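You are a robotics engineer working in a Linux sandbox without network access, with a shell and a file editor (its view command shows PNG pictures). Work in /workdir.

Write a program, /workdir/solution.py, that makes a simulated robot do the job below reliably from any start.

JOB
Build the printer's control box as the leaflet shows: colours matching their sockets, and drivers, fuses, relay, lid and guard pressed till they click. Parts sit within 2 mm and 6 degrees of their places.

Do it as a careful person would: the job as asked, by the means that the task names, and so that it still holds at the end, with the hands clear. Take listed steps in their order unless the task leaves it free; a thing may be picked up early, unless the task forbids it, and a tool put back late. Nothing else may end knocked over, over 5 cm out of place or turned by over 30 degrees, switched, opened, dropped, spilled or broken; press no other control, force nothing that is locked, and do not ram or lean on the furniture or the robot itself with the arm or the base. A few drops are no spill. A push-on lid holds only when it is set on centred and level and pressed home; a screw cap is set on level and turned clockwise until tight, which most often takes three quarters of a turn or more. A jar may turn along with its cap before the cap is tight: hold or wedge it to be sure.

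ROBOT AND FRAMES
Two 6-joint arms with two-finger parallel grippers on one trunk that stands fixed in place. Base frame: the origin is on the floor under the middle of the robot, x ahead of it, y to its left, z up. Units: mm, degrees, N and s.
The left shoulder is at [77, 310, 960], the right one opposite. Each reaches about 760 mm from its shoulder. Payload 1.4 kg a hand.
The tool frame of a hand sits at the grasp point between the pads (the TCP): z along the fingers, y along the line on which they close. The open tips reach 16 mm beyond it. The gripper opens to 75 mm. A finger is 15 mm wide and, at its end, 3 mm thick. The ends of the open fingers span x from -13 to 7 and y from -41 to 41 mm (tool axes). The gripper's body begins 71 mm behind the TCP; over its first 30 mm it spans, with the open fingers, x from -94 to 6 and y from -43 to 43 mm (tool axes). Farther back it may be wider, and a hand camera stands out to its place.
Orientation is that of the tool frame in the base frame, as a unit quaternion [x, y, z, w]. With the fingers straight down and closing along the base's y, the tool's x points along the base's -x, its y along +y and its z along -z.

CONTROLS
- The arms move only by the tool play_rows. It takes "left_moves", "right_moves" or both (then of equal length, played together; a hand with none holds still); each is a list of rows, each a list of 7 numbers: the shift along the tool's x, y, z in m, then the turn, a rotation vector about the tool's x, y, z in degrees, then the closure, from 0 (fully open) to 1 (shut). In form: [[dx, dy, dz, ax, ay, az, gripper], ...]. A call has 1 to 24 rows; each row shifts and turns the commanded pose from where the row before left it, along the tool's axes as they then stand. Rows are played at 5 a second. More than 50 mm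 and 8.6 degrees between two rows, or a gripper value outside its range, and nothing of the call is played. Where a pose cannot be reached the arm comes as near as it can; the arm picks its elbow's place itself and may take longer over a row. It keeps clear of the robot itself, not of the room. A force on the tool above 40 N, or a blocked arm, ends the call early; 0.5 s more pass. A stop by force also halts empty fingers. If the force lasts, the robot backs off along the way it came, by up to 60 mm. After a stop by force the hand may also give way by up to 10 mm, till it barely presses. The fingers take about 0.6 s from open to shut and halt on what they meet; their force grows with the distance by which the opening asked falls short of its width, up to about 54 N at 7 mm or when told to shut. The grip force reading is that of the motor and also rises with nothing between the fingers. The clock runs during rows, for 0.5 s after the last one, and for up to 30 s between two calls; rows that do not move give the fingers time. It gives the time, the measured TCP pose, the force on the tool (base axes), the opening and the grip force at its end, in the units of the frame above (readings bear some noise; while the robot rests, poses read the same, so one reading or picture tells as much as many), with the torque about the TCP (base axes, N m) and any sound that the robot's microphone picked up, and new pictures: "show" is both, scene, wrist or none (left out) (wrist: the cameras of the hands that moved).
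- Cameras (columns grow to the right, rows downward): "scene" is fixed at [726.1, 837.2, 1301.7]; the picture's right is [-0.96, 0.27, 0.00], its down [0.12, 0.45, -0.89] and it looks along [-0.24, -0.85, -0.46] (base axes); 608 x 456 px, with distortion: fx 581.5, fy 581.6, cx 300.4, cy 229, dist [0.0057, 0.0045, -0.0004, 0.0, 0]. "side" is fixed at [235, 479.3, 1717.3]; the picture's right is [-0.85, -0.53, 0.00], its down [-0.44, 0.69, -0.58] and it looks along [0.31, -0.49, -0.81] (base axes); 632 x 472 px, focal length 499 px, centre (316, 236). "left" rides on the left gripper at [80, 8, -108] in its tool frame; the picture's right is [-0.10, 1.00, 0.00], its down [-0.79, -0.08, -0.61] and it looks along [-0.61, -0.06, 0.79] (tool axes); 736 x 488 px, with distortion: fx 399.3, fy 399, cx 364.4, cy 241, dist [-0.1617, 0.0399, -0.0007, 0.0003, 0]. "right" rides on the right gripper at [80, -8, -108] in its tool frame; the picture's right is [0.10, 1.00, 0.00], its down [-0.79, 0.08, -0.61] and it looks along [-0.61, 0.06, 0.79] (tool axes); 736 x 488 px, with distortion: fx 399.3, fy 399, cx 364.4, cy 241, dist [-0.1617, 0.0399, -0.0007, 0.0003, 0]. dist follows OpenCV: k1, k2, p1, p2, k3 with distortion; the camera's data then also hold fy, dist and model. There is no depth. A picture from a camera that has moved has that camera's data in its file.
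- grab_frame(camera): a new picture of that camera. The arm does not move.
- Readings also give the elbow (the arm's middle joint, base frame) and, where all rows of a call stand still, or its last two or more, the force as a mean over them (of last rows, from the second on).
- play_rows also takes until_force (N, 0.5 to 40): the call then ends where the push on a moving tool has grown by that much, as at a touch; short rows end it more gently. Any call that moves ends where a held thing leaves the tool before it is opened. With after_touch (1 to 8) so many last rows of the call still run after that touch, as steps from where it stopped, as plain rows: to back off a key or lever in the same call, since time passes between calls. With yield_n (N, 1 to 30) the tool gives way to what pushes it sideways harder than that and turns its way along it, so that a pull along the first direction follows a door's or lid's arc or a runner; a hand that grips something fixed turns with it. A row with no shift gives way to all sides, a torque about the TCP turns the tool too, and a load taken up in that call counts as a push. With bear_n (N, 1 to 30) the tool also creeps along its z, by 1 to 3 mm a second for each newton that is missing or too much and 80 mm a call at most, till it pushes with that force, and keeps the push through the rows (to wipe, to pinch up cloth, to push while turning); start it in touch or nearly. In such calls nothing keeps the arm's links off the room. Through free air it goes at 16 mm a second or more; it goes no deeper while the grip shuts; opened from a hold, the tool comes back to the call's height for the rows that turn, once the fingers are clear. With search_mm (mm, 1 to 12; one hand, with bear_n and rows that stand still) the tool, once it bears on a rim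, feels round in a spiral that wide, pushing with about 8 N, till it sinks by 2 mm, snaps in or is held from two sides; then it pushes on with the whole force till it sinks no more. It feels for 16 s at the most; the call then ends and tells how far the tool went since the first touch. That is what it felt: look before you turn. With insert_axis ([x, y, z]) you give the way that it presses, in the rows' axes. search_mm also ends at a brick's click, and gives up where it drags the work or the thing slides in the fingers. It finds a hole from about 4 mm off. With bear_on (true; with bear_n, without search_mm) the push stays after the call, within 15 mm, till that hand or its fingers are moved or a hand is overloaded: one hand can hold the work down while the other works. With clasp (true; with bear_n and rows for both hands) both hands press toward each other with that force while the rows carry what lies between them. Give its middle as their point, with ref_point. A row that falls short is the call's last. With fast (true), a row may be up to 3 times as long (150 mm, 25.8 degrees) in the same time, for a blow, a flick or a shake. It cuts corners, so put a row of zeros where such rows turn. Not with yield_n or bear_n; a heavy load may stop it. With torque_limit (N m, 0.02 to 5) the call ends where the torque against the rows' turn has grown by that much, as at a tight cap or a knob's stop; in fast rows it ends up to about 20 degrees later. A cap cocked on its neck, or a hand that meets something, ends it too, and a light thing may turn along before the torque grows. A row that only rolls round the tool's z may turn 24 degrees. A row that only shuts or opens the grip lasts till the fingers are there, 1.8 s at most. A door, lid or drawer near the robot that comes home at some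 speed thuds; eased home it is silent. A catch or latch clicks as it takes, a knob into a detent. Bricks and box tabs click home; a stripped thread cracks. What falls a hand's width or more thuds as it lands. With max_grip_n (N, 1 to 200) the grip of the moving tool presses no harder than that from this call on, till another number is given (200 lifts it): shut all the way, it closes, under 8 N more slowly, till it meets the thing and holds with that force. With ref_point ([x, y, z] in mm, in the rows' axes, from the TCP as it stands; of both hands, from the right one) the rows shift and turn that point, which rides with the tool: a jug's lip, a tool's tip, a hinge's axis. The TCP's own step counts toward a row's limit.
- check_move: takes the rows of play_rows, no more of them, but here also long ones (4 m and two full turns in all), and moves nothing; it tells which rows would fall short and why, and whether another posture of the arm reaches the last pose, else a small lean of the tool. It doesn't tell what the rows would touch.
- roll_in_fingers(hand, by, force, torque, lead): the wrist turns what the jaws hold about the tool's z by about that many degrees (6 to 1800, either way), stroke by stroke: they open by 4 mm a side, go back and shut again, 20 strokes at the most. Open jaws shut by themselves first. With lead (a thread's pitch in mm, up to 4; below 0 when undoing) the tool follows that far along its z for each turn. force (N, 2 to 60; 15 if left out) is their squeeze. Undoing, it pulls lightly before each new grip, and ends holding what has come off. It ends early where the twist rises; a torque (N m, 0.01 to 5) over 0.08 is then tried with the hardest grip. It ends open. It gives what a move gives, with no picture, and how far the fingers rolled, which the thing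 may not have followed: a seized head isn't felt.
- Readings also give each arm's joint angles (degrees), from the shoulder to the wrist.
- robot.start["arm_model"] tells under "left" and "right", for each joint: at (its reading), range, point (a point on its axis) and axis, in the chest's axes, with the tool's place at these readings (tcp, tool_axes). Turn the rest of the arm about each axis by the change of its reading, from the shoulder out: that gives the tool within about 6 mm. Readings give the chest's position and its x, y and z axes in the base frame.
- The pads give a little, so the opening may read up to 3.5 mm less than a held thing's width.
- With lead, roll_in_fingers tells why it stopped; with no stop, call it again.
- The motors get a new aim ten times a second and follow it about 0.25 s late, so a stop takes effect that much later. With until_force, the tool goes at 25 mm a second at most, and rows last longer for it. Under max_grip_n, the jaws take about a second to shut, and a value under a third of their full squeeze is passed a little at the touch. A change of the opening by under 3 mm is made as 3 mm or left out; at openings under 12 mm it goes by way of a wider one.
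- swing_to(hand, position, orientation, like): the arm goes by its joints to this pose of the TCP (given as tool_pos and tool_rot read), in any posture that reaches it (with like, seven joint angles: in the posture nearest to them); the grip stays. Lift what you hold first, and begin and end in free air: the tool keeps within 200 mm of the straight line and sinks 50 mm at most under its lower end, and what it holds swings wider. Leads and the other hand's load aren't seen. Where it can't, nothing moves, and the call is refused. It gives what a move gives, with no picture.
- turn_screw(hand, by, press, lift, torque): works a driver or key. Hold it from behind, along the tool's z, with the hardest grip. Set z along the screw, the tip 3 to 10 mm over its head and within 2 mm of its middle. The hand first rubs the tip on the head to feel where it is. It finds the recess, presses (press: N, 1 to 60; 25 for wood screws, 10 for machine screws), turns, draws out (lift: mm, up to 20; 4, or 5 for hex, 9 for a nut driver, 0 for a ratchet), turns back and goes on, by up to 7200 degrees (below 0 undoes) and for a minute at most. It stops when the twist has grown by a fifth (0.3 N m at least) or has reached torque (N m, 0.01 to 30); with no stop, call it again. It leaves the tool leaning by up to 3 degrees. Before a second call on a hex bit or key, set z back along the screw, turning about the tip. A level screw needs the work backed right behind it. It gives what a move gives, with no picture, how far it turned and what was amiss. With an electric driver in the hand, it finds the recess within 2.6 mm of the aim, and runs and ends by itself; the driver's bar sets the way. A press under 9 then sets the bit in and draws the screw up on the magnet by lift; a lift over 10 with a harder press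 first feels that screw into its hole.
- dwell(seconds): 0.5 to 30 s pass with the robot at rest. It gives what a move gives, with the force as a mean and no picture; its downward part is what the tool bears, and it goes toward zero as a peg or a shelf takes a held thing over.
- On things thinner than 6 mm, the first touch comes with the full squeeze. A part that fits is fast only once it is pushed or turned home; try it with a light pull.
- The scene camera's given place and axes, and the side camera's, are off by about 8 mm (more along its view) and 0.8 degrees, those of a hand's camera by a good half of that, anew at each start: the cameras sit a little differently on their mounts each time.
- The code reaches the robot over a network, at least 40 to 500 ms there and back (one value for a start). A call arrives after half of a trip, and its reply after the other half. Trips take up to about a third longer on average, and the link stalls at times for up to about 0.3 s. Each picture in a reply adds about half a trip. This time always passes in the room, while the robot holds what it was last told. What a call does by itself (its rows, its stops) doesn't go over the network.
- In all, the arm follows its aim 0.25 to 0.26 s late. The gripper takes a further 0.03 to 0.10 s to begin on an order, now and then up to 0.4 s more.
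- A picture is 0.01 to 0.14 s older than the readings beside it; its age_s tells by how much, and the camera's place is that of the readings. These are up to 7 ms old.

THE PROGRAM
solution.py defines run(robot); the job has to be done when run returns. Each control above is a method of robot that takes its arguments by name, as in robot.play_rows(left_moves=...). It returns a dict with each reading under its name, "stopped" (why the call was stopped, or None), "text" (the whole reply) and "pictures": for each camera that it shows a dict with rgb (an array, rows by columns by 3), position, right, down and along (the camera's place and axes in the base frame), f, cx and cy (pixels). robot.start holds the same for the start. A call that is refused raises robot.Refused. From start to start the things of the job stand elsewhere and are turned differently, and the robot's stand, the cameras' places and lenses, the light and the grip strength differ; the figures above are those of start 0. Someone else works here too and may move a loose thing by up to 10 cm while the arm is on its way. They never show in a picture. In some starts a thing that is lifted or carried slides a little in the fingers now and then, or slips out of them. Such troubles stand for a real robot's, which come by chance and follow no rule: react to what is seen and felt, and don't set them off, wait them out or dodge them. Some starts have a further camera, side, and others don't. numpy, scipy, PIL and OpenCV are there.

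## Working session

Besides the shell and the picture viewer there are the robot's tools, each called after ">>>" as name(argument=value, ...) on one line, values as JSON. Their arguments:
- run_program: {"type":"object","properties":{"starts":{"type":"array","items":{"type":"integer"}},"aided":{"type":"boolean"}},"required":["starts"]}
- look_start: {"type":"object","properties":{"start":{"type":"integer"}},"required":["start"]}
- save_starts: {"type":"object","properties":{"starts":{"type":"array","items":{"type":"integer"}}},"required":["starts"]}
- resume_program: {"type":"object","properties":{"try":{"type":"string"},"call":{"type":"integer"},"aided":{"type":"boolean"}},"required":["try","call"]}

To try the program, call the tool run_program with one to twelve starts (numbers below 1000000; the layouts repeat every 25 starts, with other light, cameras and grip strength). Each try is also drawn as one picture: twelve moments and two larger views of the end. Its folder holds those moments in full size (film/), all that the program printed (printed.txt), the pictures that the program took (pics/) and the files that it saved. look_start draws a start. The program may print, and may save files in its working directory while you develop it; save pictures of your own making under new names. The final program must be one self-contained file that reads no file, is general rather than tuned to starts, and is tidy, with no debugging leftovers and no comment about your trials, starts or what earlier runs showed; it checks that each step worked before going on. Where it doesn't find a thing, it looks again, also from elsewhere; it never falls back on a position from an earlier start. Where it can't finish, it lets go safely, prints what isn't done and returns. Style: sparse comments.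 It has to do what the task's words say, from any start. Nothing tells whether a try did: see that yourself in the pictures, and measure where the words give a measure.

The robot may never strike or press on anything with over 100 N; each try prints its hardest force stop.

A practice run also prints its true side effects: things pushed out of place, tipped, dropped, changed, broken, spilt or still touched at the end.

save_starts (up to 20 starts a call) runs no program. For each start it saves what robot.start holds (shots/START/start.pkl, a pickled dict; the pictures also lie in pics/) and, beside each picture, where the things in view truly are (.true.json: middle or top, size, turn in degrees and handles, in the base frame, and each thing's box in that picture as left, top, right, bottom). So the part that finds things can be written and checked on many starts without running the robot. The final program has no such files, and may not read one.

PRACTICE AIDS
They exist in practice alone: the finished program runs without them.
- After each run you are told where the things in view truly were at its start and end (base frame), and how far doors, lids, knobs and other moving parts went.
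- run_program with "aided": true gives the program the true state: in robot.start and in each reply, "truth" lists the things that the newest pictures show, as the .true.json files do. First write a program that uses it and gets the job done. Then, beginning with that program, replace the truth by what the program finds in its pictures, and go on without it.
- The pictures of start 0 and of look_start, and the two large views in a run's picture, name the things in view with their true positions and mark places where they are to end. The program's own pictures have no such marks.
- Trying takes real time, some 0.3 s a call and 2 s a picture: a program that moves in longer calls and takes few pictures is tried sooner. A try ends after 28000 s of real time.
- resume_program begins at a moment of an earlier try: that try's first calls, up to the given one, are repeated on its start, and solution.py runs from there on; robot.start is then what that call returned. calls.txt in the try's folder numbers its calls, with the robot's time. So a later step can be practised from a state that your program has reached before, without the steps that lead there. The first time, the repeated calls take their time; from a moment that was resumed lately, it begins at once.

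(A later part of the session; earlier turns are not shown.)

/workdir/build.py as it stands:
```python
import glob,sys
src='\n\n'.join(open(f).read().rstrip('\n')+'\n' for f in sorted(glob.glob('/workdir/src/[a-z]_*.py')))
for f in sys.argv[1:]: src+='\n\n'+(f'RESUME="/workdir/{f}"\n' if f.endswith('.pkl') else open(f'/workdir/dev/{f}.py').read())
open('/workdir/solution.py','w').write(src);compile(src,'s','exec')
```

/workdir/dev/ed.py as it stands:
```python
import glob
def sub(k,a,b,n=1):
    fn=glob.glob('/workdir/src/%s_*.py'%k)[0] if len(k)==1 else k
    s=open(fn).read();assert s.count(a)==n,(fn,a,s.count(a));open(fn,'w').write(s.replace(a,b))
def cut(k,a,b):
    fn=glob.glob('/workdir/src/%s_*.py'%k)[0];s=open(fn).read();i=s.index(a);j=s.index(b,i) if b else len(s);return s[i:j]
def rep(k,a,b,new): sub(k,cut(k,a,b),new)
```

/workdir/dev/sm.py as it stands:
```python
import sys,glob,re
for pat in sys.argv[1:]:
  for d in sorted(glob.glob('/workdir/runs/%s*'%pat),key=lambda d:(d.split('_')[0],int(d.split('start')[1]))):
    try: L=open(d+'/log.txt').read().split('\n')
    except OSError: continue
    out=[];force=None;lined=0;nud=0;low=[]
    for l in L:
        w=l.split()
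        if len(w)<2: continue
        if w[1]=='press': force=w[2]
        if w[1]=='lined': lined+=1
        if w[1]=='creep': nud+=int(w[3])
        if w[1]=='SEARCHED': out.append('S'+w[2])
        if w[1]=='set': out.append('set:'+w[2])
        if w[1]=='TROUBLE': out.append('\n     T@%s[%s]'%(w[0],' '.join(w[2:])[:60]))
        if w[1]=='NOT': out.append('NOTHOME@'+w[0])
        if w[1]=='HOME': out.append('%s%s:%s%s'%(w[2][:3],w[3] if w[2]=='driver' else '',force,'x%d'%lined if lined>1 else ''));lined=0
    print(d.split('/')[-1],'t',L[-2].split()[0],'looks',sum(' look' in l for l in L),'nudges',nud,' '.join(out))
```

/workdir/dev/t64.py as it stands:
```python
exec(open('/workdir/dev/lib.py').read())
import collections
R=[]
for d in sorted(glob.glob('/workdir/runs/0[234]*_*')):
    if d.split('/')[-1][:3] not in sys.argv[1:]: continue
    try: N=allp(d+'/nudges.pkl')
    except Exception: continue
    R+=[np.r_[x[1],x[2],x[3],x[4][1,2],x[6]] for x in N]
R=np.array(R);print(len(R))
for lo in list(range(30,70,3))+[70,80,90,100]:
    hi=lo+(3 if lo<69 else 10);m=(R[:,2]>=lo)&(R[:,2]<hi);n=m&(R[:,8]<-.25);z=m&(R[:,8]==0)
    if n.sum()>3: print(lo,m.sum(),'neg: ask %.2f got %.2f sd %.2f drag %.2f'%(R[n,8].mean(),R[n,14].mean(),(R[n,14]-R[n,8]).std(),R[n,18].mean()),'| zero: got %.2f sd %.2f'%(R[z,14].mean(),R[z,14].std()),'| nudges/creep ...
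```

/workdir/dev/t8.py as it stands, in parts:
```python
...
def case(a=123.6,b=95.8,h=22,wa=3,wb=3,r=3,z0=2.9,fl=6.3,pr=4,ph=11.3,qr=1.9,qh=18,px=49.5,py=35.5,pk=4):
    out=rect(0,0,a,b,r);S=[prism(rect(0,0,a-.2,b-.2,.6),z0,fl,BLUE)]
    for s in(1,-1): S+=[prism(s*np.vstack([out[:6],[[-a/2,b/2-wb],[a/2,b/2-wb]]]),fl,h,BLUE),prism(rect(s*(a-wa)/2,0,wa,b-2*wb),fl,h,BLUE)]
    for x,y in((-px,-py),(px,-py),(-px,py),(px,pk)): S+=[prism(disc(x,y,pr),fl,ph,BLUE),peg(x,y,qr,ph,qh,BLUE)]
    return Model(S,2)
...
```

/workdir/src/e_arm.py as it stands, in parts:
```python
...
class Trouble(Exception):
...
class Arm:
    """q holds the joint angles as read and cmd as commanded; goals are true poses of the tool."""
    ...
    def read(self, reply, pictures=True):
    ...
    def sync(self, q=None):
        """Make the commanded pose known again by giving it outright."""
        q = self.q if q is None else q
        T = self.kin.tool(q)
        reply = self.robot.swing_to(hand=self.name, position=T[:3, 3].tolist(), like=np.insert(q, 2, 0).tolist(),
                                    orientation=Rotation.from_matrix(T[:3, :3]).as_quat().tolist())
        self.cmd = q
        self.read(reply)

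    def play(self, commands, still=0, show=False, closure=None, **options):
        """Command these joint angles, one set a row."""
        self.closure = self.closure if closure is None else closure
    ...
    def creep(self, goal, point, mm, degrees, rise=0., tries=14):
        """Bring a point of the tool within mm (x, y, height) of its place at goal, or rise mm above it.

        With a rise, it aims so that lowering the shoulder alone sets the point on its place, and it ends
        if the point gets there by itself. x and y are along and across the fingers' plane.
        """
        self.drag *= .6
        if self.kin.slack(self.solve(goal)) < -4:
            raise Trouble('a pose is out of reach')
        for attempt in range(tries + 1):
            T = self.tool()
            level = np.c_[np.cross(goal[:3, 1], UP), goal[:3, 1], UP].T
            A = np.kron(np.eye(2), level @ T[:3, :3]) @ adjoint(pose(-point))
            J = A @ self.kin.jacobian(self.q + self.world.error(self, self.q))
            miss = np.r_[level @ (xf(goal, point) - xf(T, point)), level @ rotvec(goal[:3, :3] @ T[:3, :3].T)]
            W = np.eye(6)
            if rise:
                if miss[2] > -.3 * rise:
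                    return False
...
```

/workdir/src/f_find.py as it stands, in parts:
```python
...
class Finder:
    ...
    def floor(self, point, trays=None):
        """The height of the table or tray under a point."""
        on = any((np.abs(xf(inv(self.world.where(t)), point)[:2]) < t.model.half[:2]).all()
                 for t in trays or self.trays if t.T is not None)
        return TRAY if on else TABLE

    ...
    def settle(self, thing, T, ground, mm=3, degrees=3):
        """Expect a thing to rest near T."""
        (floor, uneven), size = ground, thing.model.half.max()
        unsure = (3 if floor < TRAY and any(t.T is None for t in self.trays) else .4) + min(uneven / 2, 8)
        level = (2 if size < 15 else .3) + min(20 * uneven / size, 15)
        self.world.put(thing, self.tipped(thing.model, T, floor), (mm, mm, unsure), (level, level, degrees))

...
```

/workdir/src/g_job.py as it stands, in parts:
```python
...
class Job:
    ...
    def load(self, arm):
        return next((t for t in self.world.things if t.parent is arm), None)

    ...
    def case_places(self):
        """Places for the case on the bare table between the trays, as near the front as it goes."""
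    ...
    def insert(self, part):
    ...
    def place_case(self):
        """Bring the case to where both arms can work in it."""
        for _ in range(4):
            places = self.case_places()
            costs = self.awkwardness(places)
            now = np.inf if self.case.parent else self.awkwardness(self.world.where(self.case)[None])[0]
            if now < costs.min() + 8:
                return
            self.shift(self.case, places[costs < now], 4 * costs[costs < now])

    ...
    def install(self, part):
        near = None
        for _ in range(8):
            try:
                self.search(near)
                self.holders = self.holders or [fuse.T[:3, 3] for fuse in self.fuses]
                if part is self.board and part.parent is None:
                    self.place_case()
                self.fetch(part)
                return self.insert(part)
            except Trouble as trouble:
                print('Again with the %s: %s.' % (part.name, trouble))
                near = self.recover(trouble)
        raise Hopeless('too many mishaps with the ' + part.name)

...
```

```bash
cd /workdir && cat src/f_find.py
```

```text
# ---------------------------------------------------------------- finding things

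def resting_turns(model):
    """Rotations at which a thing lies still: on its feet and, if it is small, on any broad face of its hull."""
    if model.half.max() > 15:
        return [np.eye(3)]
    planes = np.unique(ConvexHull(model.corners).equations.round(3), axis=0)
    heights = planes[:, :3] @ model.centre + planes[:, 3]
    feet = model.centre - planes[:, :3] * heights[:, None]
    steady = (feet @ planes[:, :3].T + planes[:, 3] < .02).all(1)
    return [Rotation.align_vectors(-UP, n)[0].as_matrix() for n in planes[steady, :3]]


def apart(thing, A, B):
    """The angle between two poses of a thing, given its symmetry."""
    return min(angle(inv(A) @ B @ flat(0, 0, 0, k * 360 / thing.turns)) for k in range(thing.turns))


class Finder:
    AREA = np.stack(np.mgrid[200:720, -720:680], -1).astype(np.float32)

    def __init__(self, world, trays):
        self.world, self.trays, self.lenience = world, trays, 0

    def floor(self, point, trays=None):
        """The height of the table or tray under a point."""
        on = any((np.abs(xf(inv(self.world.where(t)), point)[:2]) < t.model.half[:2]).all()
                 for t in trays or self.trays if t.T is not None)
        return TRAY if on else TABLE

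    def ground(self, thing, point):
        """The height at which a thing lies about a point, and how uneven it is there; it may have fallen on others."""
        if thing.plan is None:
            return self.floor(point), 0
        radius = np.linalg.norm(thing.model.half[:2])
        around = point[:2] + np.vstack([disc(0, 0, share * radius, 16) for share in (.3, .7, 1.1)])
        heights = Terrain(self.world, self.trays, self.world.stack(thing), 0).under(around)
        return np.median(heights[:32]), np.ptp(heights) * (np.ptp(heights) > 2)

    @staticmethod
    def lay(model, point, R, floor):
        """The pose of a model that rests at this turn with its middle over the point."""
        low = ((model.corners - model.centre) @ R[2]).min()
        return pose(np.r_[point[:2], floor - low] - R @ model.centre, R)

    def tipped(self, model, T, floor):
        """The pose in which a model comes to rest from T: on its nearest face."""
        normal = max((R[2] for R in resting_turns(model)), key=lambda n: n @ T[2, :3])
        R = Rotation.align_vectors(UP, T[:3, :3] @ normal)[0].as_matrix() @ T[:3, :3]
        return self.lay(model, xf(T, model.centre), R, floor)

    def settle(self, thing, T, ground, mm=3, degrees=3):
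        """Expect a thing to rest near T."""
        (floor, uneven), size = ground, thing.model.half.max()
        unsure = (3 if floor < TRAY and any(t.T is None for t in self.trays) else .4) + min(uneven / 2, 8)
        level = (2 if size < 15 else .3) + min(20 * uneven / size, 15)
        self.world.put(thing, self.tipped(thing.model, T, floor), (mm, mm, unsure), (level, level, degrees))

    def unhidden(self, arm, view, thing=None):
        """Which pixels show neither a hand nor a known thing; with a thing given, nor a known one of its colour."""
        mask, screens = np.ones_like(view.valid, np.uint8), self.world.screens(arm)
        up = self.world.locate(arm)[0][2, :3]
        solids = [(xf(T, P), colour, k < 2) for k, (model, T) in enumerate(screens) for P, colour, _ in model.solids]
        for P, colour, hand in sorted(solids, key=lambda s: (s[2], (s[0] @ up).max())):
            if P[:, 2].min() > 10:
                shows = thing is not None and not hand and colour != (thing.colour or thing.model.solids[0][1])
                cv2.fillConvexPoly(mask, cv2.convexHull(np.int32(view.pixel(P))), int(shows))
        return cv2.erode(mask * view.valid, np.ones((9, 9), np.uint8))

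    def from_above(self, arm, view, mask, z, step=1):
        """The picture laid out on a level plane: its points, their colours and which of them the mask shows."""
        points = np.insert(self.AREA[::step, ::step], 2, z, 2)
        P = xf(inv(self.world.locate(arm)[0]), points)
        uv = np.float32(view.pixel(P))
        shown = cv2.remap(mask, uv[..., 0], uv[..., 1], cv2.INTER_NEAREST) > 0
        return points, view.colours(uv), shown & (P[..., 2] > 20)

    def find_tray(self, arm, view, tray):
        """Look for a rectangle of the tray's size that is less yellow than the table."""
        points, colours, shown = self.from_above(arm, view.even, self.unhidden(arm, view), TABLE + 6, 2)
        tint = cv2.GaussianBlur(colours[..., 2], (0, 0), 1.5)
        slope = np.stack(np.gradient(tint))
        size = np.linalg.norm(slope, axis=0)
        slope *= shown * size / (size ** 2 + 4) * (size < 25)
        for other in self.trays:
            if other.T is not None:
                slope *= (np.abs(xf(inv(self.world.where(other)), points)[..., :2]) > other.model.half[:2] + 15).any(-1)
        best = 0, None
        for yaw in np.arange(0, 180, 2.5):
            box = np.zeros((220, 220), np.float32)
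            cv2.fillConvexPoly(box, np.int32(rect(0, 0, 165, 100) @ spin(2, yaw)[1::-1, :2].T + 110.5), 1)
            score = sum(cv2.filter2D(s, -1, k, borderType=cv2.BORDER_CONSTANT) for s, k in zip(slope, np.gradient(box)))
            if score.max() / 530 > best[0]:
                best = score.max() / 530, flat(*points.reshape(-1, 3)[score.argmax(), :2], TABLE, yaw)
        if best[0] > .45:
            self.world.put(tray, best[1], (8, 8, .3), (.2, .2, 2))
            if self.world.track(arm, view, tray, False):
                for thing in self.world.things:
                    if thing.T is not None and thing not in self.trays and self.floor(thing.T[:3, 3], [tray]) > TABLE:
                        self.world.level(thing, self.lay(thing.model, thing.T[:3, 3], thing.T[:3, :3], TRAY)[2, 3])
                return True
            tray.T = None
        return False

    def spots(self, arm, view, thing):
        """Points on the table at which the picture may show the thing, the likeliest first."""
        top = max(self.world.stack(thing), key=lambda t: (t.colour == ORANGE, t.colour == GREEN, t is thing))
        fallen = thing.plan is not None and self.lenience > 0
        mask = self.unhidden(arm, view, top if fallen else None)
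        points = (self.blobs if top.colour else self.patterns)(arm, view, mask, top)
        if fallen:
            eye, terrain = self.world.locate(arm)[0][:3, 3], Terrain(self.world, self.trays, (), 0)
            lifts = np.arange(60., -1, -2)
            paths = [p + np.outer(lifts, eye - p) / (eye - p)[2] for p in points]
            points = [P[np.argmax((TRAY + lifts <= terrain.under(P)) | (lifts == 0))] for P in paths]
        front = min((self.world.where(t)[0, 3] - 150 for t in self.trays if t.T is not None), default=200)
        return [p for p in points if front < p[0] < 700 and abs(p[1]) < 680]

    def blobs(self, arm, view, mask, thing):
        mask, half = mask * (likeness(view.soft, thing.colour) > .5), thing.model.half
        mask = cv2.morphologyEx(mask, cv2.MORPH_CLOSE, np.ones((5, 5), np.uint8))
        stats, centres = (a[1:] for a in cv2.connectedComponentsWithStats(mask)[2:])
        C, rays = self.world.locate(arm)[0], view.ray(centres)
        ranges = (C[2, 3] - TRAY - half[2]) / np.maximum(-rays @ C[2, :3], .05)
        points = xf(C, rays * ranges[:, None])
        share = stats[:, 4] * (ranges / view.f) ** 2 * rays[:, 2] ** 3 / (4 * np.sort(half)[1:].prod())
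        ok = (share > .12) & (share < 1.7)
        return points[ok][np.argsort(np.abs(np.log(share[ok] / .7)))]

    def patterns(self, arm, view, mask, thing):
        model = thing.model
        points, colours, shown = self.from_above(arm, view, mask, TRAY - 1 + 2 * model.half[2])
        light, score = np.sqrt(np.maximum(colours.mean(2), 0)), -1
        rays = unit(np.insert(np.stack(np.mgrid[-24:25, -24:25], -1).reshape(-1, 2), 2, -2000, 1))
        for yaw in range(0, 90, 15):
            pattern = model.hits(flat(0, 0, -2000 - 2 * model.half[2], yaw), rays, ())[3].mean(1).reshape(49, 49)
            pattern = cv2.GaussianBlur(np.sqrt(pattern, dtype=np.float32), (0, 0), 1)
            score = np.maximum(score, cv2.matchTemplate(light, pattern, cv2.TM_CCOEFF_NORMED))
        score = np.pad(score, 24) * shown
        peaks = (score == cv2.dilate(score, np.ones((41, 41), np.uint8))) & (score > .58)
        return points[peaks][np.argsort(-score[peaks])][:3] - UP * model.half[2]

    def identify(self, arm, view, thing, point):
        """Put a thing, with all that sits on it, at the resting pose that best explains the picture about a point.

        Returns by how much that pose leads other turns of it, or None if none fits.
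        """
        world, stack = self.world, self.world.stack(thing)
        C, others, ground = world.locate(arm)[0], world.screens(arm, stack), self.ground(thing, point)
        thing.T = np.eye(4)
        model = thing.model if len(stack) == 1 else Model(
            [(xf(world.where(t), P), colour, weight) for t in stack for P, colour, weight in t.model.solids], 2)
        radius = view.f * np.linalg.norm(model.half) / np.linalg.norm(point - C[:3, 3])
        blur, step = 1 + int(radius / 50), 15 if radius < 40 else 10 if model.half[0] < 30 else 5
        turns = []
        for R, yaw in itertools.product(resting_turns(thing.model), np.arange(0, 360, step)):
            if all(apart(thing, pose(R=spin(2, yaw) @ R), pose(R=S)) > 2 for S in turns if thing.turns > 1):
                turns.append(spin(2, yaw) @ R)
        tries = [sweep(view, model, inv(C) @ self.lay(model, point, R, ground[0]), int(radius / 2) + 8, others, blur)
                 for R in turns]
        fits = []

        def weigh(guess, reaches=None):
            self.settle(thing, C @ guess, ground, 15, 10)
            T, _, S = world.relative(arm, thing)
            fit = (Fit(view, model, guess, T, np.linalg.inv(S), others, reaches) if reaches
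                   else world.match(view, model, T, S, others))
            if fit and fit.seen:
                fit.colours, fit.start = agreement(view, model, fit.T, others), thing.T
                fit.merit = (fit.score - .3) * fit.seen + 60 * fit.colours - .5 * fit.surprise
                fits.append(fit)
                fits.sort(key=lambda f: -f.merit)

        for _, guess in sorted(tries, key=lambda t: -t[0])[:12]:
            weigh(guess, (5 * blur, 3 * blur, 4, 2.5, 1.5))
        if radius > 60 and fits and .3 < fits[0].score < .6 and fits[0].colours > .5:
            for fit in fits[:6]:
                weigh(fit.T)
        if fits and thing.turns == 1:
            weigh(fits[0].T @ flat(0, 0, 0, 180), (2.5, 1.5))
        thing.T = None
        best = self.best = fits[0] if fits else None
        least = thing.least - self.lenience if len(stack) == 1 else .41
        if best is None or best.score < least or best.colours < .5 or best.seen < 2.5 * model.half.max():
            return None
        self.settle(thing, best.start, ground, 15, 10)
        world.learn(arm, thing, best)
        return best.merit - max((f.merit for f in fits if apart(thing, f.T, best.T) > 30), default=0)
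```

```bash
cd /workdir && cat > /tmp/e.py <<'E'
exec(open('/workdir/dev/ed.py').read())
sub('e','''        reply = self.robot.swing_to(hand=self.name, position=T[:3, 3].tolist(), like=np.insert(q, 2, 0).tolist(),
                                    orientation=Rotation.from_matrix(T[:3, :3]).as_quat().tolist())
        self.cmd = q
        self.read(reply)
''','''        self.cmd = q
        with contextlib.suppress(self.robot.Refused):
            self.read(self.robot.swing_to(hand=self.name, position=T[:3, 3].tolist(), like=np.insert(q, 2, 0).tolist(),
                                          orientation=Rotation.from_matrix(T[:3, :3]).as_quat().tolist()))
''')
sub('e','''            raise Trouble('a pose is out of reach')
''','''            raise Trouble('a pose is out of reach')
        self.sync(self.cmd)
''')
sub('g','''            places = self.case_places()
            costs''','''            places = self.case_places()
            if not len(places):
                return
            costs''')
sub('g','''                self.holders = self.holders or''','''                if self.case.parent is None and self.case.T[2, 2] < .999:
                    self.finder.settle(self.case, self.case.T, (self.finder.floor(self.case.T[:3, 3]), 0))
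                self.holders = self.holders or''')
E
python /tmp/e.py; sed -n 1,30p src/a_geom.py
```

```text
"""Builds the printer's control box with two soft arms.

The hand cameras fit edge models of the parts. One Kalman filter holds the parts' poses and the
errors of the arms' readings, so each part is lined up with its seat by sight before it is pressed.
Units: mm, degrees, N. Poses are 4 x 4 matrices; twists are (shift, rotation vector in rad).
"""
import copy
import functools
import itertools

import cv2
import numpy as np
from scipy.spatial import ConvexHull
from scipy.spatial.transform import Rotation


# ---------------------------------------------------------------- geometry

def spin(axis, degrees):
    """Rotation about x, y or z (0, 1, 2); takes arrays of angles too."""
    a = np.radians(degrees)
    i, j = (axis + 1) % 3, (axis + 2) % 3
    R = np.zeros(np.shape(a) + (3, 3))
    R[..., axis, axis] = 1
    R[..., i, i] = R[..., j, j] = np.cos(a)
    R[..., j, i] = np.sin(a)
    R[..., i, j] = -np.sin(a)
    return R
```

```bash
cd /workdir && sed -i 's/^import copy$/import contextlib\nimport copy/' src/a_geom.py && cat >> dev/hooks.py <<'E'
_sync0=Arm.sync
def _sync1(self,q=None):
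    q0=self.q;t=CUR.get('t',0);_sync0(self,q)
    with open('syncs.pkl','ab') as fh: pickle.dump((self.name,q0,self.q-q0,q is None,CUR.get('t',0)-t),fh)
Arm.sync=_sync1
E
python build.py show hooks
```

```text
(no output)
```

>>> run_program(starts=[26,34,37,38,39,40,41,42])

```text
start 26: the program ran to its end; ended at 1093 s after 475 calls; force stops 0; side effects: none; picture: runs/043_start26/film.png
truly, at the start (base frame, mm): controller case middle [472.0, 55.0, 761.0], turned 102.0 degrees; main board middle [465.0, 253.0, 765.0], turned -93.0 degrees; case fan middle [420.0, -242.0, 759.0], turned -91.0 degrees; stepper driver middle [437.0, 394.0, 765.0], turned -93.0 degrees; stepper driver middle [435.0, 352.0, 765.0], turned -93.0 degrees; stepper driver middle [501.0, 391.0, 765.0], turned -93.0 degrees; stepper driver middle [500.0, 349.0, 765.0], turned -93.0 degrees; blade fuse middle [439.0, 442.0, 764.0], turned -93.0 degrees; blade fuse middle [504.0, 439.0, 764.0], turned -93.0 degrees; relay middle [458.0, -344.0, 762.0], turned 104.0 degrees; case lid middle [453.0, -110.0, 781.0], turned 126.0 degrees; fan guard middle [467.0, -410.0, 754.0], turned -113.0 degrees; lid tray middle [461.0, -205.0, 754.0], turned -91.0 degrees; board tray middle [464.0, 331.0, 755.0], turned -93.0 degrees; soldering iron middle [725.0, -190.0, 789.0], turned -90.0 degrees; battery cell middle [610.0, 540.0, 759.0], turned 0.0 degrees
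truly, at the end (base frame, mm): controller case middle [425.0, 55.0, 761.0], turned -59.0 degrees; main board middle [425.0, 56.0, 772.0], turned -60.0 degrees; case fan middle [425.0, 55.0, 811.0], turned -59.0 degrees; stepper driver middle [425.0, 97.0, 776.0], turned -61.0 degrees; stepper driver middle [437.0, 76.0, 776.0], turned -59.0 degrees; stepper driver middle [449.0, 56.0, 776.0], turned -59.0 degrees; stepper driver middle [462.0, 35.0, 776.0], turned -59.0 degrees; blade fuse middle [389.0, 78.0, 774.0], turned -59.0 degrees; blade fuse middle [398.0, 63.0, 774.0], turned -60.0 degrees; relay middle [424.0, 18.0, 776.0], turned -60.0 degrees; case lid middle [425.0, 55.0, 795.0], turned 121.0 degrees; fan guard middle [425.0, 55.0, 821.0], turned -59.0 degrees; board tray middle [464.0, 331.0, 755.0], turned -93.0 degrees; red lead middle [483.0, -470.0, 752.0]; green lead middle [483.0, -538.0, 752.0]; lid tray middle [461.0, -205.0, 754.0], turned -91.0 degrees
truly, parts that move: brass insert slides from 0 (shut) to 3 (open) mm: 0 at the start, 0 to 0 on the way, 0 at the end
The control box is built.
t 1093.0

start 34: the program ran to its end; ended at 922 s after 390 calls; force stops 0; side effects: none; picture: runs/043_start34/film.png
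truly, at the start (base frame, mm): controller case middle [513.0, 6.0, 761.0], turned -15.0 degrees; main board middle [486.0, 196.0, 765.0], turned -89.0 degrees; case fan middle [518.0, -448.0, 755.0], turned 1.0 degrees; stepper driver middle [449.0, 335.0, 765.0], turned -89.0 degrees; stepper driver middle [449.0, 293.0, 765.0], turned -89.0 degrees; stepper driver middle [514.0, 336.0, 765.0], turned -89.0 degrees; stepper driver middle [514.0, 294.0, 765.0], turned -89.0 degrees; blade fuse middle [448.0, 383.0, 764.0], turned -89.0 degrees; blade fuse middle [513.0, 384.0, 764.0], turned -89.0 degrees; relay middle [484.0, -386.0, 762.0], turned 73.0 degrees; case lid middle [470.0, -163.0, 781.0], turned -92.0 degrees; fan guard middle [413.0, -375.0, 758.0], turned -27.0 degrees; lid tray middle [463.0, -241.0, 754.0], turned -92.0 degrees; board tray middle [480.0, 274.0, 755.0], turned -89.0 degrees; battery cell middle [610.0, 490.0, 759.0], turned 0.0 degrees; soldering iron middle [725.0, -240.0, 789.0], turned -90.0 degrees
truly, at the end (base frame, mm): controller case middle [419.0, 31.0, 761.0], turned -97.0 degrees; main board middle [418.0, 31.0, 772.0], turned -97.0 degrees; case fan middle [418.0, 31.0, 811.0], turned -7.0 degrees; stepper driver middle [443.0, 64.0, 776.0], turned -97.0 degrees; stepper driver middle [440.0, 40.0, 776.0], turned -97.0 degrees; stepper driver middle [435.0, -7.0, 776.0], turned -96.0 degrees; stepper driver middle [438.0, 17.0, 776.0], turned -96.0 degrees; blade fuse middle [403.0, 71.0, 774.0], turned -97.0 degrees; blade fuse middle [401.0, 53.0, 774.0], turned -97.0 degrees; relay middle [395.0, 2.0, 776.0], turned -97.0 degrees; case lid middle [419.0, 31.0, 795.0], turned -97.0 degrees; fan guard middle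 [419.0, 31.0, 821.0], turned -97.0 degrees; red lead middle [483.0, -520.0, 752.0]; lid tray middle [463.0, -241.0, 754.0], turned -92.0 degrees; board tray middle [480.0, 274.0, 755.0], turned -89.0 degrees; green lead middle [483.0, -588.0, 752.0]
truly, parts that move: brass insert slides from 0 (shut) to 3 (open) mm: 0 at the start, 0 to 0 on the way, 0 at the end; test fan turns from 0 (shut) to 360 (open) degrees: 0 at the start, 0 to 0 on the way, 0 at the end
The control box is built.
t 921.9

start 37: the program ran to its end; ended at 916 s after 418 calls; force stops 0; side effects: none; picture: runs/043_start37/film.png
truly, at the start (base frame, mm): controller case middle [526.0, -32.0, 761.0], turned 159.0 degrees; main board middle [412.0, 206.0, 765.0], turned -96.0 degrees; case fan middle [435.0, -322.0, 759.0], turned -110.0 degrees; stepper driver middle [390.0, 348.0, 765.0], turned -96.0 degrees; stepper driver middle [386.0, 307.0, 765.0], turned -96.0 degrees; stepper driver middle [455.0, 342.0, 765.0], turned -96.0 degrees; stepper driver middle [451.0, 300.0, 765.0], turned -96.0 degrees; blade fuse middle [395.0, 396.0, 764.0], turned -96.0 degrees; blade fuse middle [460.0, 390.0, 764.0], turned -96.0 degrees; relay middle [472.0, -422.0, 762.0], turned -6.0 degrees; case lid middle [417.0, -209.0, 781.0], turned -88.0 degrees; fan guard middle [396.0, -421.0, 758.0], turned -169.0 degrees; board tray middle [414.0, 284.0, 755.0], turned -96.0 degrees; lid tray middle [416.0, -287.0, 754.0], turned -88.0 degrees; brass insert middle [580.0, 340.0, 772.0], slid to 0.0 (shut 0.0, open 3.0); sensor block middle [580.0, 340.0, 761.0], turned -82.0 degrees
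truly, at the end (base frame, mm): controller case middle [365.0, 41.0, 761.0], turned -96.0 degrees; main board middle [365.0, 42.0, 772.0], turned -96.0 degrees; case fan middle [365.0, 41.0, 811.0], turned 174.0 degrees; stepper driver middle [384.0, 28.0, 777.0], turned -96.0 degrees; stepper driver middle [381.0, 4.0, 776.0], turned -96.0 degrees; stepper driver middle [389.0, 75.0, 776.0], turned -96.0 degrees; stepper driver middle [387.0, 51.0, 776.0], turned -96.0 degrees; blade fuse middle [349.0, 82.0, 774.0], turned -96.0 degrees; blade fuse middle [347.0, 64.0, 774.0], turned -96.0 degrees; relay middle [341.0, 12.0, 776.0], turned -97.0 degrees; case lid middle [365.0, 41.0, 795.0], turned -96.0 degrees; fan guard middle [365.0, 41.0, 821.0], turned -96.0 degrees; lid tray middle [416.0, -287.0, 754.0], turned -88.0 degrees; board tray middle [414.0, 284.0, 755.0], turned -95.0 degrees; red lead middle [433.0, -520.0, 752.0]; green lead middle [433.0, -588.0, 752.0]
truly, parts that move: brass insert slides from 0 (shut) to 3 (open) mm: 0 at the start, 0 to 0 on the way, 0 at the end; test fan turns from 0 (shut) to 360 (open) degrees: 0 at the start, 0 to 0 on the way, 0 at the end; cell charger test button slides from 0 (shut) to 3 (open) mm: -0 at the start, -0 to -0 on the way, -0 at the end
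The control box is built.
t 915.6

start 38: the program ran to its end; ended at 1012 s after 399 calls; force stops 0; side effects: none; picture: runs/043_start38/film.png
truly, at the start (base frame, mm): controller case middle [519.0, -11.0, 761.0], turned -16.0 degrees; main board middle [466.0, 160.0, 765.0], turned -89.0 degrees; case fan middle [468.0, -369.0, 759.0], turned -43.0 degrees; stepper driver middle [429.0, 299.0, 765.0], turned -89.0 degrees; stepper driver middle [430.0, 257.0, 765.0], turned -89.0 degrees; stepper driver middle [494.0, 300.0, 765.0], turned -89.0 degrees; stepper driver middle [495.0, 258.0, 765.0], turned -89.0 degrees; blade fuse middle [429.0, 347.0, 764.0], turned -89.0 degrees; blade fuse middle [494.0, 348.0, 764.0], turned -89.0 degrees; relay middle [429.0, -422.0, 762.0], turned 131.0 degrees; case lid middle [483.0, -171.0, 781.0], turned -176.0 degrees; fan guard middle [505.0, -308.0, 758.0], turned -91.0 degrees; lid tray middle [465.0, -270.0, 754.0], turned -91.0 degrees; board tray middle [460.0, 238.0, 755.0], turned -89.0 degrees; battery cell middle [610.0, 490.0, 759.0], turned 0.0 degrees; battery cell middle [620.0, 525.0, 759.0], turned 0.0 degrees
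truly, at the end (base frame, mm): controller case middle [403.0, -3.0, 761.0], turned -90.0 degrees; main board middle [403.0, -3.0, 772.0], turned -90.0 degrees; case fan middle [402.0, -3.0, 811.0], turned 0.0 degrees; stepper driver middle [424.0, -39.0, 776.0], turned -90.0 degrees; stepper driver middle [424.0, -15.0, 776.0], turned -90.0 degrees; stepper driver middle [424.0, 9.0, 776.0], turned -90.0 degrees; stepper driver middle [424.0, 33.0, 776.0], turned -90.0 degrees; blade fuse middle [383.0, 35.0, 774.0], turned -90.0 degrees; blade fuse middle [383.0, 17.0, 774.0], turned -90.0 degrees; relay middle [383.0, -35.0, 776.0], turned 90.0 degrees; case lid middle [403.0, -3.0, 795.0], turned 90.0 degrees; fan guard middle [403.0, -3.0, 821.0], turned 0.0 degrees; lid tray middle [465.0, -270.0, 754.0], turned -91.0 degrees; board tray middle [460.0, 238.0, 755.0], turned -89.0 degrees; red lead middle [483.0, -520.0, 752.0]; green lead middle [483.0, -588.0, 752.0]
truly, parts that move: brass insert slides from 0 (shut) to 3 (open) mm: 0 at the start, 0 to 0 on the way, 0 at the end; test fan turns from 0 (shut) to 360 (open) degrees: 0 at the start, 0 to 0 on the way, 0 at the end
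The control box is built.
t 1011.4

start 39: the program ran to its end; ended at 1111 s after 454 calls; force stops 0; side effects: none; picture: runs/043_start39/film.png
truly, at the start (base frame, mm): controller case middle [418.0, -34.0, 761.0], turned 155.0 degrees; main board middle [425.0, 158.0, 765.0], turned -83.0 degrees; case fan middle [388.0, -439.0, 759.0], turned -101.0 degrees; stepper driver middle [374.0, 293.0, 765.0], turned -83.0 degrees; stepper driver middle [379.0, 251.0, 765.0], turned -83.0 degrees; stepper driver middle [438.0, 300.0, 765.0], turned -83.0 degrees; stepper driver middle [443.0, 259.0, 765.0], turned -83.0 degrees; blade fuse middle [368.0, 340.0, 764.0], turned -83.0 degrees; blade fuse middle [433.0, 348.0, 764.0], turned -83.0 degrees; relay middle [550.0, -520.0, 761.0], turned -97.0 degrees; case lid middle [435.0, -232.0, 781.0], turned -159.0 degrees; fan guard middle [396.0, -348.0, 758.0], turned 124.0 degrees; board tray middle [411.0, 235.0, 755.0], turned -83.0 degrees; lid tray middle [415.0, -327.0, 754.0], turned -88.0 degrees; brass insert middle [580.0, 290.0, 772.0], slid to 0.0 (shut 0.0, open 3.0); sensor block middle [580.0, 290.0, 761.0], turned -82.0 degrees
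truly, at the end (base frame, mm): controller case middle [355.0, -16.0, 761.0], turned -89.0 degrees; main board middle [355.0, -16.0, 772.0], turned -89.0 degrees; case fan middle [355.0, -16.0, 811.0], turned -179.0 degrees; stepper driver middle [377.0, -52.0, 776.0], turned -89.0 degrees; stepper driver middle [376.0, -28.0, 776.0], turned -89.0 degrees; stepper driver middle [376.0, -4.0, 776.0], turned -89.0 degrees; stepper driver middle [376.0, 20.0, 776.0], turned -89.0 degrees; blade fuse middle [335.0, 21.0, 774.0], turned -89.0 degrees; blade fuse middle [335.0, 3.0, 774.0], turned -89.0 degrees; relay middle [336.0, -49.0, 776.0], turned 90.0 degrees; case lid middle [355.0, -16.0, 795.0], turned -89.0 degrees; fan guard middle [355.0, -16.0, 821.0], turned 91.0 degrees; lid tray middle [415.0, -327.0, 754.0], turned -88.0 degrees; board tray middle [411.0, 235.0, 755.0], turned -83.0 degrees; red lead middle [433.0, -570.0, 752.0]; green lead middle [433.0, -638.0, 752.0]
truly, parts that move: brass insert slides from 0 (shut) to 3 (open) mm: 0 at the start, 0 to 0 on the way, 0 at the end; cell charger test button slides from 0 (shut) to 3 (open) mm: -0 at the start, -0 to -0 on the way, -0 at the end
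Again with the driver 1: the driver 1 is not where it was.
The control box is built.
t 1111.0

start 40: the program ran to its end; ended at 940 s after 419 calls; force stops 0; side effects: none; picture: runs/043_start40/film.png
truly, at the start (base frame, mm): controller case middle [545.0, 95.0, 761.0], turned -173.0 degrees; main board middle [453.0, 290.0, 765.0], turned -92.0 degrees; case fan middle [422.0, -363.0, 755.0], turned 30.0 degrees; stepper driver middle [422.0, 431.0, 765.0], turned -92.0 degrees; stepper driver middle [421.0, 389.0, 765.0], turned -92.0 degrees; stepper driver middle [487.0, 429.0, 765.0], turned -92.0 degrees; stepper driver middle [486.0, 387.0, 765.0], turned -92.0 degrees; blade fuse middle [424.0, 479.0, 764.0], turned -92.0 degrees; blade fuse middle [489.0, 477.0, 764.0], turned -92.0 degrees; relay middle [420.0, -319.0, 758.0], turned 78.0 degrees; case lid middle [470.0, -65.0, 781.0], turned -90.0 degrees; fan guard middle [496.0, -211.0, 758.0], turned 135.0 degrees; red lead middle [483.0, -420.0, 752.0]; board tray middle [450.0, 368.0, 755.0], turned -92.0 degrees; green lead middle [483.0, -488.0, 752.0]; blue lead middle [483.0, -556.0, 752.0]
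truly, at the end (base frame, mm): controller case middle [397.0, 100.0, 761.0], turned -89.0 degrees; main board middle [397.0, 100.0, 772.0], turned -89.0 degrees; case fan middle [397.0, 99.0, 811.0], turned 91.0 degrees; stepper driver middle [418.0, 88.0, 776.0], turned -88.0 degrees; stepper driver middle [417.0, 112.0, 776.0], turned -89.0 degrees; stepper driver middle [417.0, 136.0, 776.0], turned -89.0 degrees; stepper driver middle [418.0, 64.0, 776.0], turned -88.0 degrees; blade fuse middle [376.0, 138.0, 774.0], turned -88.0 degrees; blade fuse middle [376.0, 120.0, 774.0], turned -89.0 degrees; relay middle [377.0, 68.0, 776.0], turned 91.0 degrees; case lid middle [397.0, 100.0, 795.0], turned -89.0 degrees; fan guard middle [397.0, 100.0, 821.0], turned -179.0 degrees; board tray middle [449.0, 368.0, 755.0], turned -91.0 degrees; red lead middle [483.0, -420.0, 752.0]; green lead middle [483.0, -488.0, 752.0]; blue lead middle [483.0, -556.0, 752.0]
truly, parts that move: brass insert slides from 0 (shut) to 3 (open) mm: 0 at the start, 0 to 0 on the way, 0 at the end
The control box is built.
t 939.7

start 41: the program ran to its end; ended at 1169 s after 507 calls; force stops 0; side effects: none; picture: runs/043_start41/film.png
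truly, at the start (base frame, mm): controller case middle [531.0, -108.0, 761.0], turned 86.0 degrees; main board middle [509.0, 107.0, 765.0], turned -89.0 degrees; case fan middle [474.0, -432.0, 759.0], turned -90.0 degrees; stepper driver middle [471.0, 246.0, 765.0], turned -89.0 degrees; stepper driver middle [472.0, 204.0, 765.0], turned -89.0 degrees; stepper driver middle [536.0, 247.0, 765.0], turned -89.0 degrees; stepper driver middle [537.0, 205.0, 765.0], turned -89.0 degrees; blade fuse middle [470.0, 294.0, 764.0], turned -89.0 degrees; blade fuse middle [535.0, 295.0, 764.0], turned -89.0 degrees; relay middle [520.0, -408.0, 762.0], turned 55.0 degrees; case lid middle [519.0, -316.0, 781.0], turned -90.0 degrees; fan guard middle [459.0, -501.0, 758.0], turned -148.0 degrees; board tray middle [502.0, 185.0, 755.0], turned -89.0 degrees; lid tray middle [514.0, -394.0, 754.0], turned -90.0 degrees; battery cell middle [660.0, 390.0, 759.0], turned 0.0 degrees; battery cell middle [670.0, 425.0, 759.0], turned 0.0 degrees
truly, at the end (base frame, mm): controller case middle [453.0, -58.0, 761.0], turned -92.0 degrees; main board middle [453.0, -58.0, 772.0], turned -92.0 degrees; case fan middle [453.0, -58.0, 811.0], turned -2.0 degrees; stepper driver middle [473.0, -71.0, 776.0], turned -92.0 degrees; stepper driver middle [474.0, -47.0, 776.0], turned -92.0 degrees; stepper driver middle [473.0, -95.0, 776.0], turned -92.0 degrees; stepper driver middle [475.0, -23.0, 776.0], turned -92.0 degrees; blade fuse middle [434.0, -19.0, 774.0], turned -91.0 degrees; blade fuse middle [433.0, -37.0, 774.0], turned -91.0 degrees; relay middle [432.0, -89.0, 776.0], turned -92.0 degrees; case lid middle [453.0, -58.0, 795.0], turned -92.0 degrees; fan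 guard middle [453.0, -58.0, 821.0], turned -92.0 degrees; lid tray middle [514.0, -394.0, 754.0], turned -90.0 degrees; board tray middle [499.0, 185.0, 755.0], turned -88.0 degrees; red lead middle [533.0, -620.0, 752.0]; battery cell middle [660.0, 390.0, 759.0], turned 0.0 degrees
truly, parts that move: brass insert slides from 0 (shut) to 3 (open) mm: 0 at the start, 0 to 0 on the way, 0 at the end; test fan turns from 0 (shut) to 360 (open) degrees: 0 at the start, 0 to 0 on the way, 0 at the end
The control box is built.
t 1169.3

start 42: the program ran to its end; ended at 976 s after 380 calls; force stops 0; side effects: none; picture: runs/043_start42/film.png
truly, at the start (base frame, mm): controller case middle [463.0, 45.0, 761.0], turned 28.0 degrees; main board middle [399.0, 254.0, 765.0], turned -90.0 degrees; case fan middle [379.0, -340.0, 759.0], turned -110.0 degrees; stepper driver middle [365.0, 394.0, 765.0], turned -90.0 degrees; stepper driver middle [365.0, 352.0, 765.0], turned -90.0 degrees; stepper driver middle [430.0, 394.0, 765.0], turned -90.0 degrees; stepper driver middle [430.0, 352.0, 765.0], turned -90.0 degrees; blade fuse middle [366.0, 442.0, 764.0], turned -90.0 degrees; blade fuse middle [431.0, 442.0, 764.0], turned -90.0 degrees; relay middle [363.0, -285.0, 762.0], turned -163.0 degrees; case lid middle [446.0, -158.0, 781.0], turned -19.0 degrees; fan guard middle [469.0, -275.0, 758.0], turned 87.0 degrees; board tray middle [395.0, 332.0, 755.0], turned -90.0 degrees; lid tray middle [422.0, -227.0, 754.0], turned -90.0 degrees; brass insert middle [580.0, 390.0, 772.0], slid to 0.0 (shut 0.0, open 3.0); sensor block middle [580.0, 390.0, 761.0], turned -82.0 degrees
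truly, at the end (base frame, mm): controller case middle [357.0, 32.0, 761.0], turned -98.0 degrees; main board middle [357.0, 32.0, 772.0], turned -97.0 degrees; case fan middle [357.0, 31.0, 811.0], turned 172.0 degrees; stepper driver middle [376.0, 17.0, 776.0], turned -97.0 degrees; stepper driver middle [373.0, -7.0, 776.0], turned -97.0 degrees; stepper driver middle [382.0, 65.0, 776.0], turned -97.0 degrees; stepper driver middle [379.0, 41.0, 776.0], turned -97.0 degrees; blade fuse middle [342.0, 72.0, 774.0], turned -97.0 degrees; blade fuse middle [339.0, 54.0, 774.0], turned -97.0 degrees; relay middle [333.0, 3.0, 776.0], turned 82.0 degrees; case lid middle [357.0, 32.0, 795.0], turned -98.0 degrees; fan guard middle [357.0, 32.0, 821.0], turned 172.0 degrees; board tray middle [395.0, 332.0, 755.0], turned -90.0 degrees; red lead middle [433.0, -470.0, 752.0]; green lead middle [433.0, -538.0, 752.0]; lid tray middle [422.0, -227.0, 754.0], turned -90.0 degrees
truly, parts that move: brass insert slides from 0 (shut) to 3 (open) mm: 0 at the start, 0 to 0 on the way, 0 at the end; test fan turns from 0 (shut) to 360 (open) degrees: 0 at the start, 0 to 0 on the way, 0 at the end
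The control box is built.
t 975.8
```

```bash
cd /workdir && python dev/sm.py 043; python dev/t64.py 043; grep -n "driver 3" runs/043_start37/log.txt | cut -c1-200; cat > /tmp/s.py <<'E'
import pickle,glob,numpy as np
np.set_printoptions(precision=2,suppress=True,linewidth=200)
A=[]
for f in glob.glob('/workdir/runs/043*/syncs.pkl'):
    fh=open(f,'rb')
    try:
        while 1: A.append(pickle.load(fh))
    except EOFError: pass
A=[a for a in A if not a[3]]
d=np.array([a[2] for a in A]);q=np.array([a[1] for a in A]);t=np.array([a[4] for a in A])
print(len(A),np.percentile(t,[10,50,90,100]))
print(np.percentile(np.abs(d),[50,90,99,100],axis=0))
for i in np.argsort(-np.abs(d).max(1))[:8]: print(q[i],d[i])
E
python /tmp/s.py
```

```text
043_start26 t 1085.3 looks 165 nudges 115 S231s set:case boa:2.5 dri1:15 dri2:18 dri3:18 dri4:18x3 red:15 yel:15 set:relay rel:21 lid:18 fan:2.5 gua:7
043_start34 t 914.1 looks 135 nudges 81 S152s set:case boa:2.5 dri1:18 dri2:15 dri3:15 dri4:18 red:15 yel:18 set:relay rel:21 lid:15 fan:4 gua:18
043_start37 t 908.4 looks 143 nudges 98 S165s set:case boa:2.5 dri1:21 dri2:18 dri3:18 dri4:18 red:18 yel:15 set:relay rel:18 lid:15 fan:4 gua:7
043_start38 t 1003.4 looks 134 nudges 93 S166s set:case boa:2.5 dri1:15 dri2:21 dri3:18 dri4:15 red:15 yel:15 set:relay rel:21 lid:15 fan:4 gua:21
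043_start39 t 1104.0 looks 146 nudges 128 S198s set:case boa:2.5 
     T@332.3[the driver 1 is not where it was] S8s dri1:18 dri2:15 dri3:18 dri4:15 red:18 yel:15 set:relay set:relay rel:18 lid:15 fan:4 gua:15
043_start40 t 931.6 looks 128 nudges 118 S157s set:case boa:2.5 dri1:15 dri2:18 dri3:18 dri4:18 red:18 yel:15 set:relay rel:21 lid:21 fan:3 gua:18
043_start41 t 1161.8 looks 153 nudges 157 S182s set:case boa:2.5 dri1:15 dri2:15 dri3:15 dri4:15 red:15 yel:18 set:relay set:relay rel:21 lid:15 fan:4 gua:11
043_start42 t 968.0 looks 131 nudges 85 S178s set:case boa:2.5 dri1:18 dri2:15 dri3:15 dri4:21 red:18 yel:18 set:relay rel:21 lid:18 fan:3 gua:18
875
48 27 neg: ask -0.52 got -0.29 sd 0.27 drag 0.12 | zero: got 0.04 sd 0.14 | nudges/creep 5.4
51 37 neg: ask -0.71 got -0.73 sd 0.47 drag 0.11 | zero: got -0.22 sd 0.01 | nudges/creep 2.3
54 58 neg: ask -0.61 got -0.65 sd 0.39 drag 0.10 | zero: got 0.10 sd 0.13 | nudges/creep 4.5
57 49 neg: ask -0.75 got -0.62 sd 0.47 drag 0.11 | zero: got -0.14 sd 0.03 | nudges/creep 3.8
60 28 neg: ask -0.55 got -0.44 sd 0.32 drag 0.10 | zero: got 0.02 sd 0.19 | nudges/creep 3.1
63 59 neg: ask -0.52 got -0.29 sd 0.22 drag 0.38 | zero: got 0.16 sd 0.33 | nudges/creep 4.9
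66 60 neg: ask -0.51 got -0.45 sd 0.37 drag 0.17 | zero: got 0.02 sd 0.15 | nudges/creep 4.6
69 103 neg: ask -0.61 got -0.49 sd 0.31 drag 0.14 | zero: got -0.02 sd 0.08 | nudges/creep 4.3
70 109 neg: ask -0.56 got -0.43 sd 0.32 drag 0.14 | zero: got 0.00 sd 0.08 | nudges/creep 4.4
80 182 neg: ask -0.62 got -0.46 sd 0.36 drag 0.18 | zero: got 0.00 sd 0.12 | nudges/creep 3.7
90 110 neg: ask -0.49 got -0.31 sd 0.27 drag 0.09 | zero: got 0.01 sd 0.09 | nudges/creep 3.4
100 79 neg: ask -0.61 got -0.42 sd 0.18 drag 0.11 | zero: got 0.01 sd 0.09 | nudges/creep 2.7
14:  70.9   ident driver 3 [388. 350. 765.] lead 33 0.68 c0.73 n201 s1 yaw -96 up [ 0. -0.  1.] cpu 5.4
144: 389.8 PLAN driver 3 left w 12.0 tilt 8 4 [ -8.  28. 116.  26.  89. -10.] [39. 47. 81. 48. 94. 36.] to [373.  26. 765.] yaw -97 up 1.00 cpu 0.0
145: 395.3   look059 l driver 3 0.75,s0 n177
146: 398.4   look060 l driver 3 0.77,s0 n183
147: 401.6   look061 l driver 3 0.78,s1 n182
149: 411.1   look062 l driver 3 0.79,s0 n121
150: 411.1  took driver 3 11.1 [ 0.05 -0.13  0.48 -0.03  0.09  0.01]
151: 416.6   look063 l driver 3 0.68,s0 n121
153: 419.5   look064 l driver 3 0.70,s0 n116
156: 432.4   look065 l driver 3 0.68,s0 n118
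159: 434.1   look066 l driver 3 0.68,s0 n118
162: 435.8   look067 l driver 3 0.68,s0 n118
164: 435.8  lined driver 3 [-0.  0.] [ 1.18  2.66 12.22 -4.42  1.23 -0.11]
172: 451.3   look068 l board 0.64,s1 n537; driver 3 0.62,s2 n157
173: 451.3 HOME driver 3 [-0.07 -0.03 -0.01  0.03 -0.29  0.09]
385 [0.9 1.1 1.4 2.7]
[[0.03 0.09 0.13 0.09 0.05 0.05]
 [0.11 0.23 0.41 0.25 0.13 0.13]
 [0.23 0.46 0.7  0.42 0.21 0.22]
 [0.26 0.76 0.8  0.57 0.38 0.44]]
[ 43.64  46.23  68.48  58.8   85.36 -43.25] [-0.08  0.45 -0.8   0.51 -0.05 -0.1 ]
[-24.18  -0.09 107.08  68.11  90.7   -3.11] [-0.17  0.76  0.19  0.07 -0.35 -0.03]
[ 43.78  46.3   68.68  59.67  86.14 -43.23] [-0.07  0.44 -0.76  0.38 -0.03 -0.05]
[ 43.68  46.34  68.5   59.1   85.83 -43.35] [-0.04  0.44 -0.71  0.35  0.05  0.03]
[ 43.68  46.37  68.45  59.1   85.83 -43.35] [-0.03  0.43 -0.7   0.36  0.05  0.04]
[ 43.68  46.35  68.46  59.1   85.83 -43.35] [-0.04  0.42 -0.7   0.39  0.05  0.03]
[ 43.68  46.38  68.4   59.11  85.83 -43.35] [-0.05  0.41 -0.68  0.39  0.05  0.02]
[ 46.28  58.49  56.19  41.99 107.39  41.93] [ 0.08  0.05 -0.66  0.32  0.13  0.05]
```

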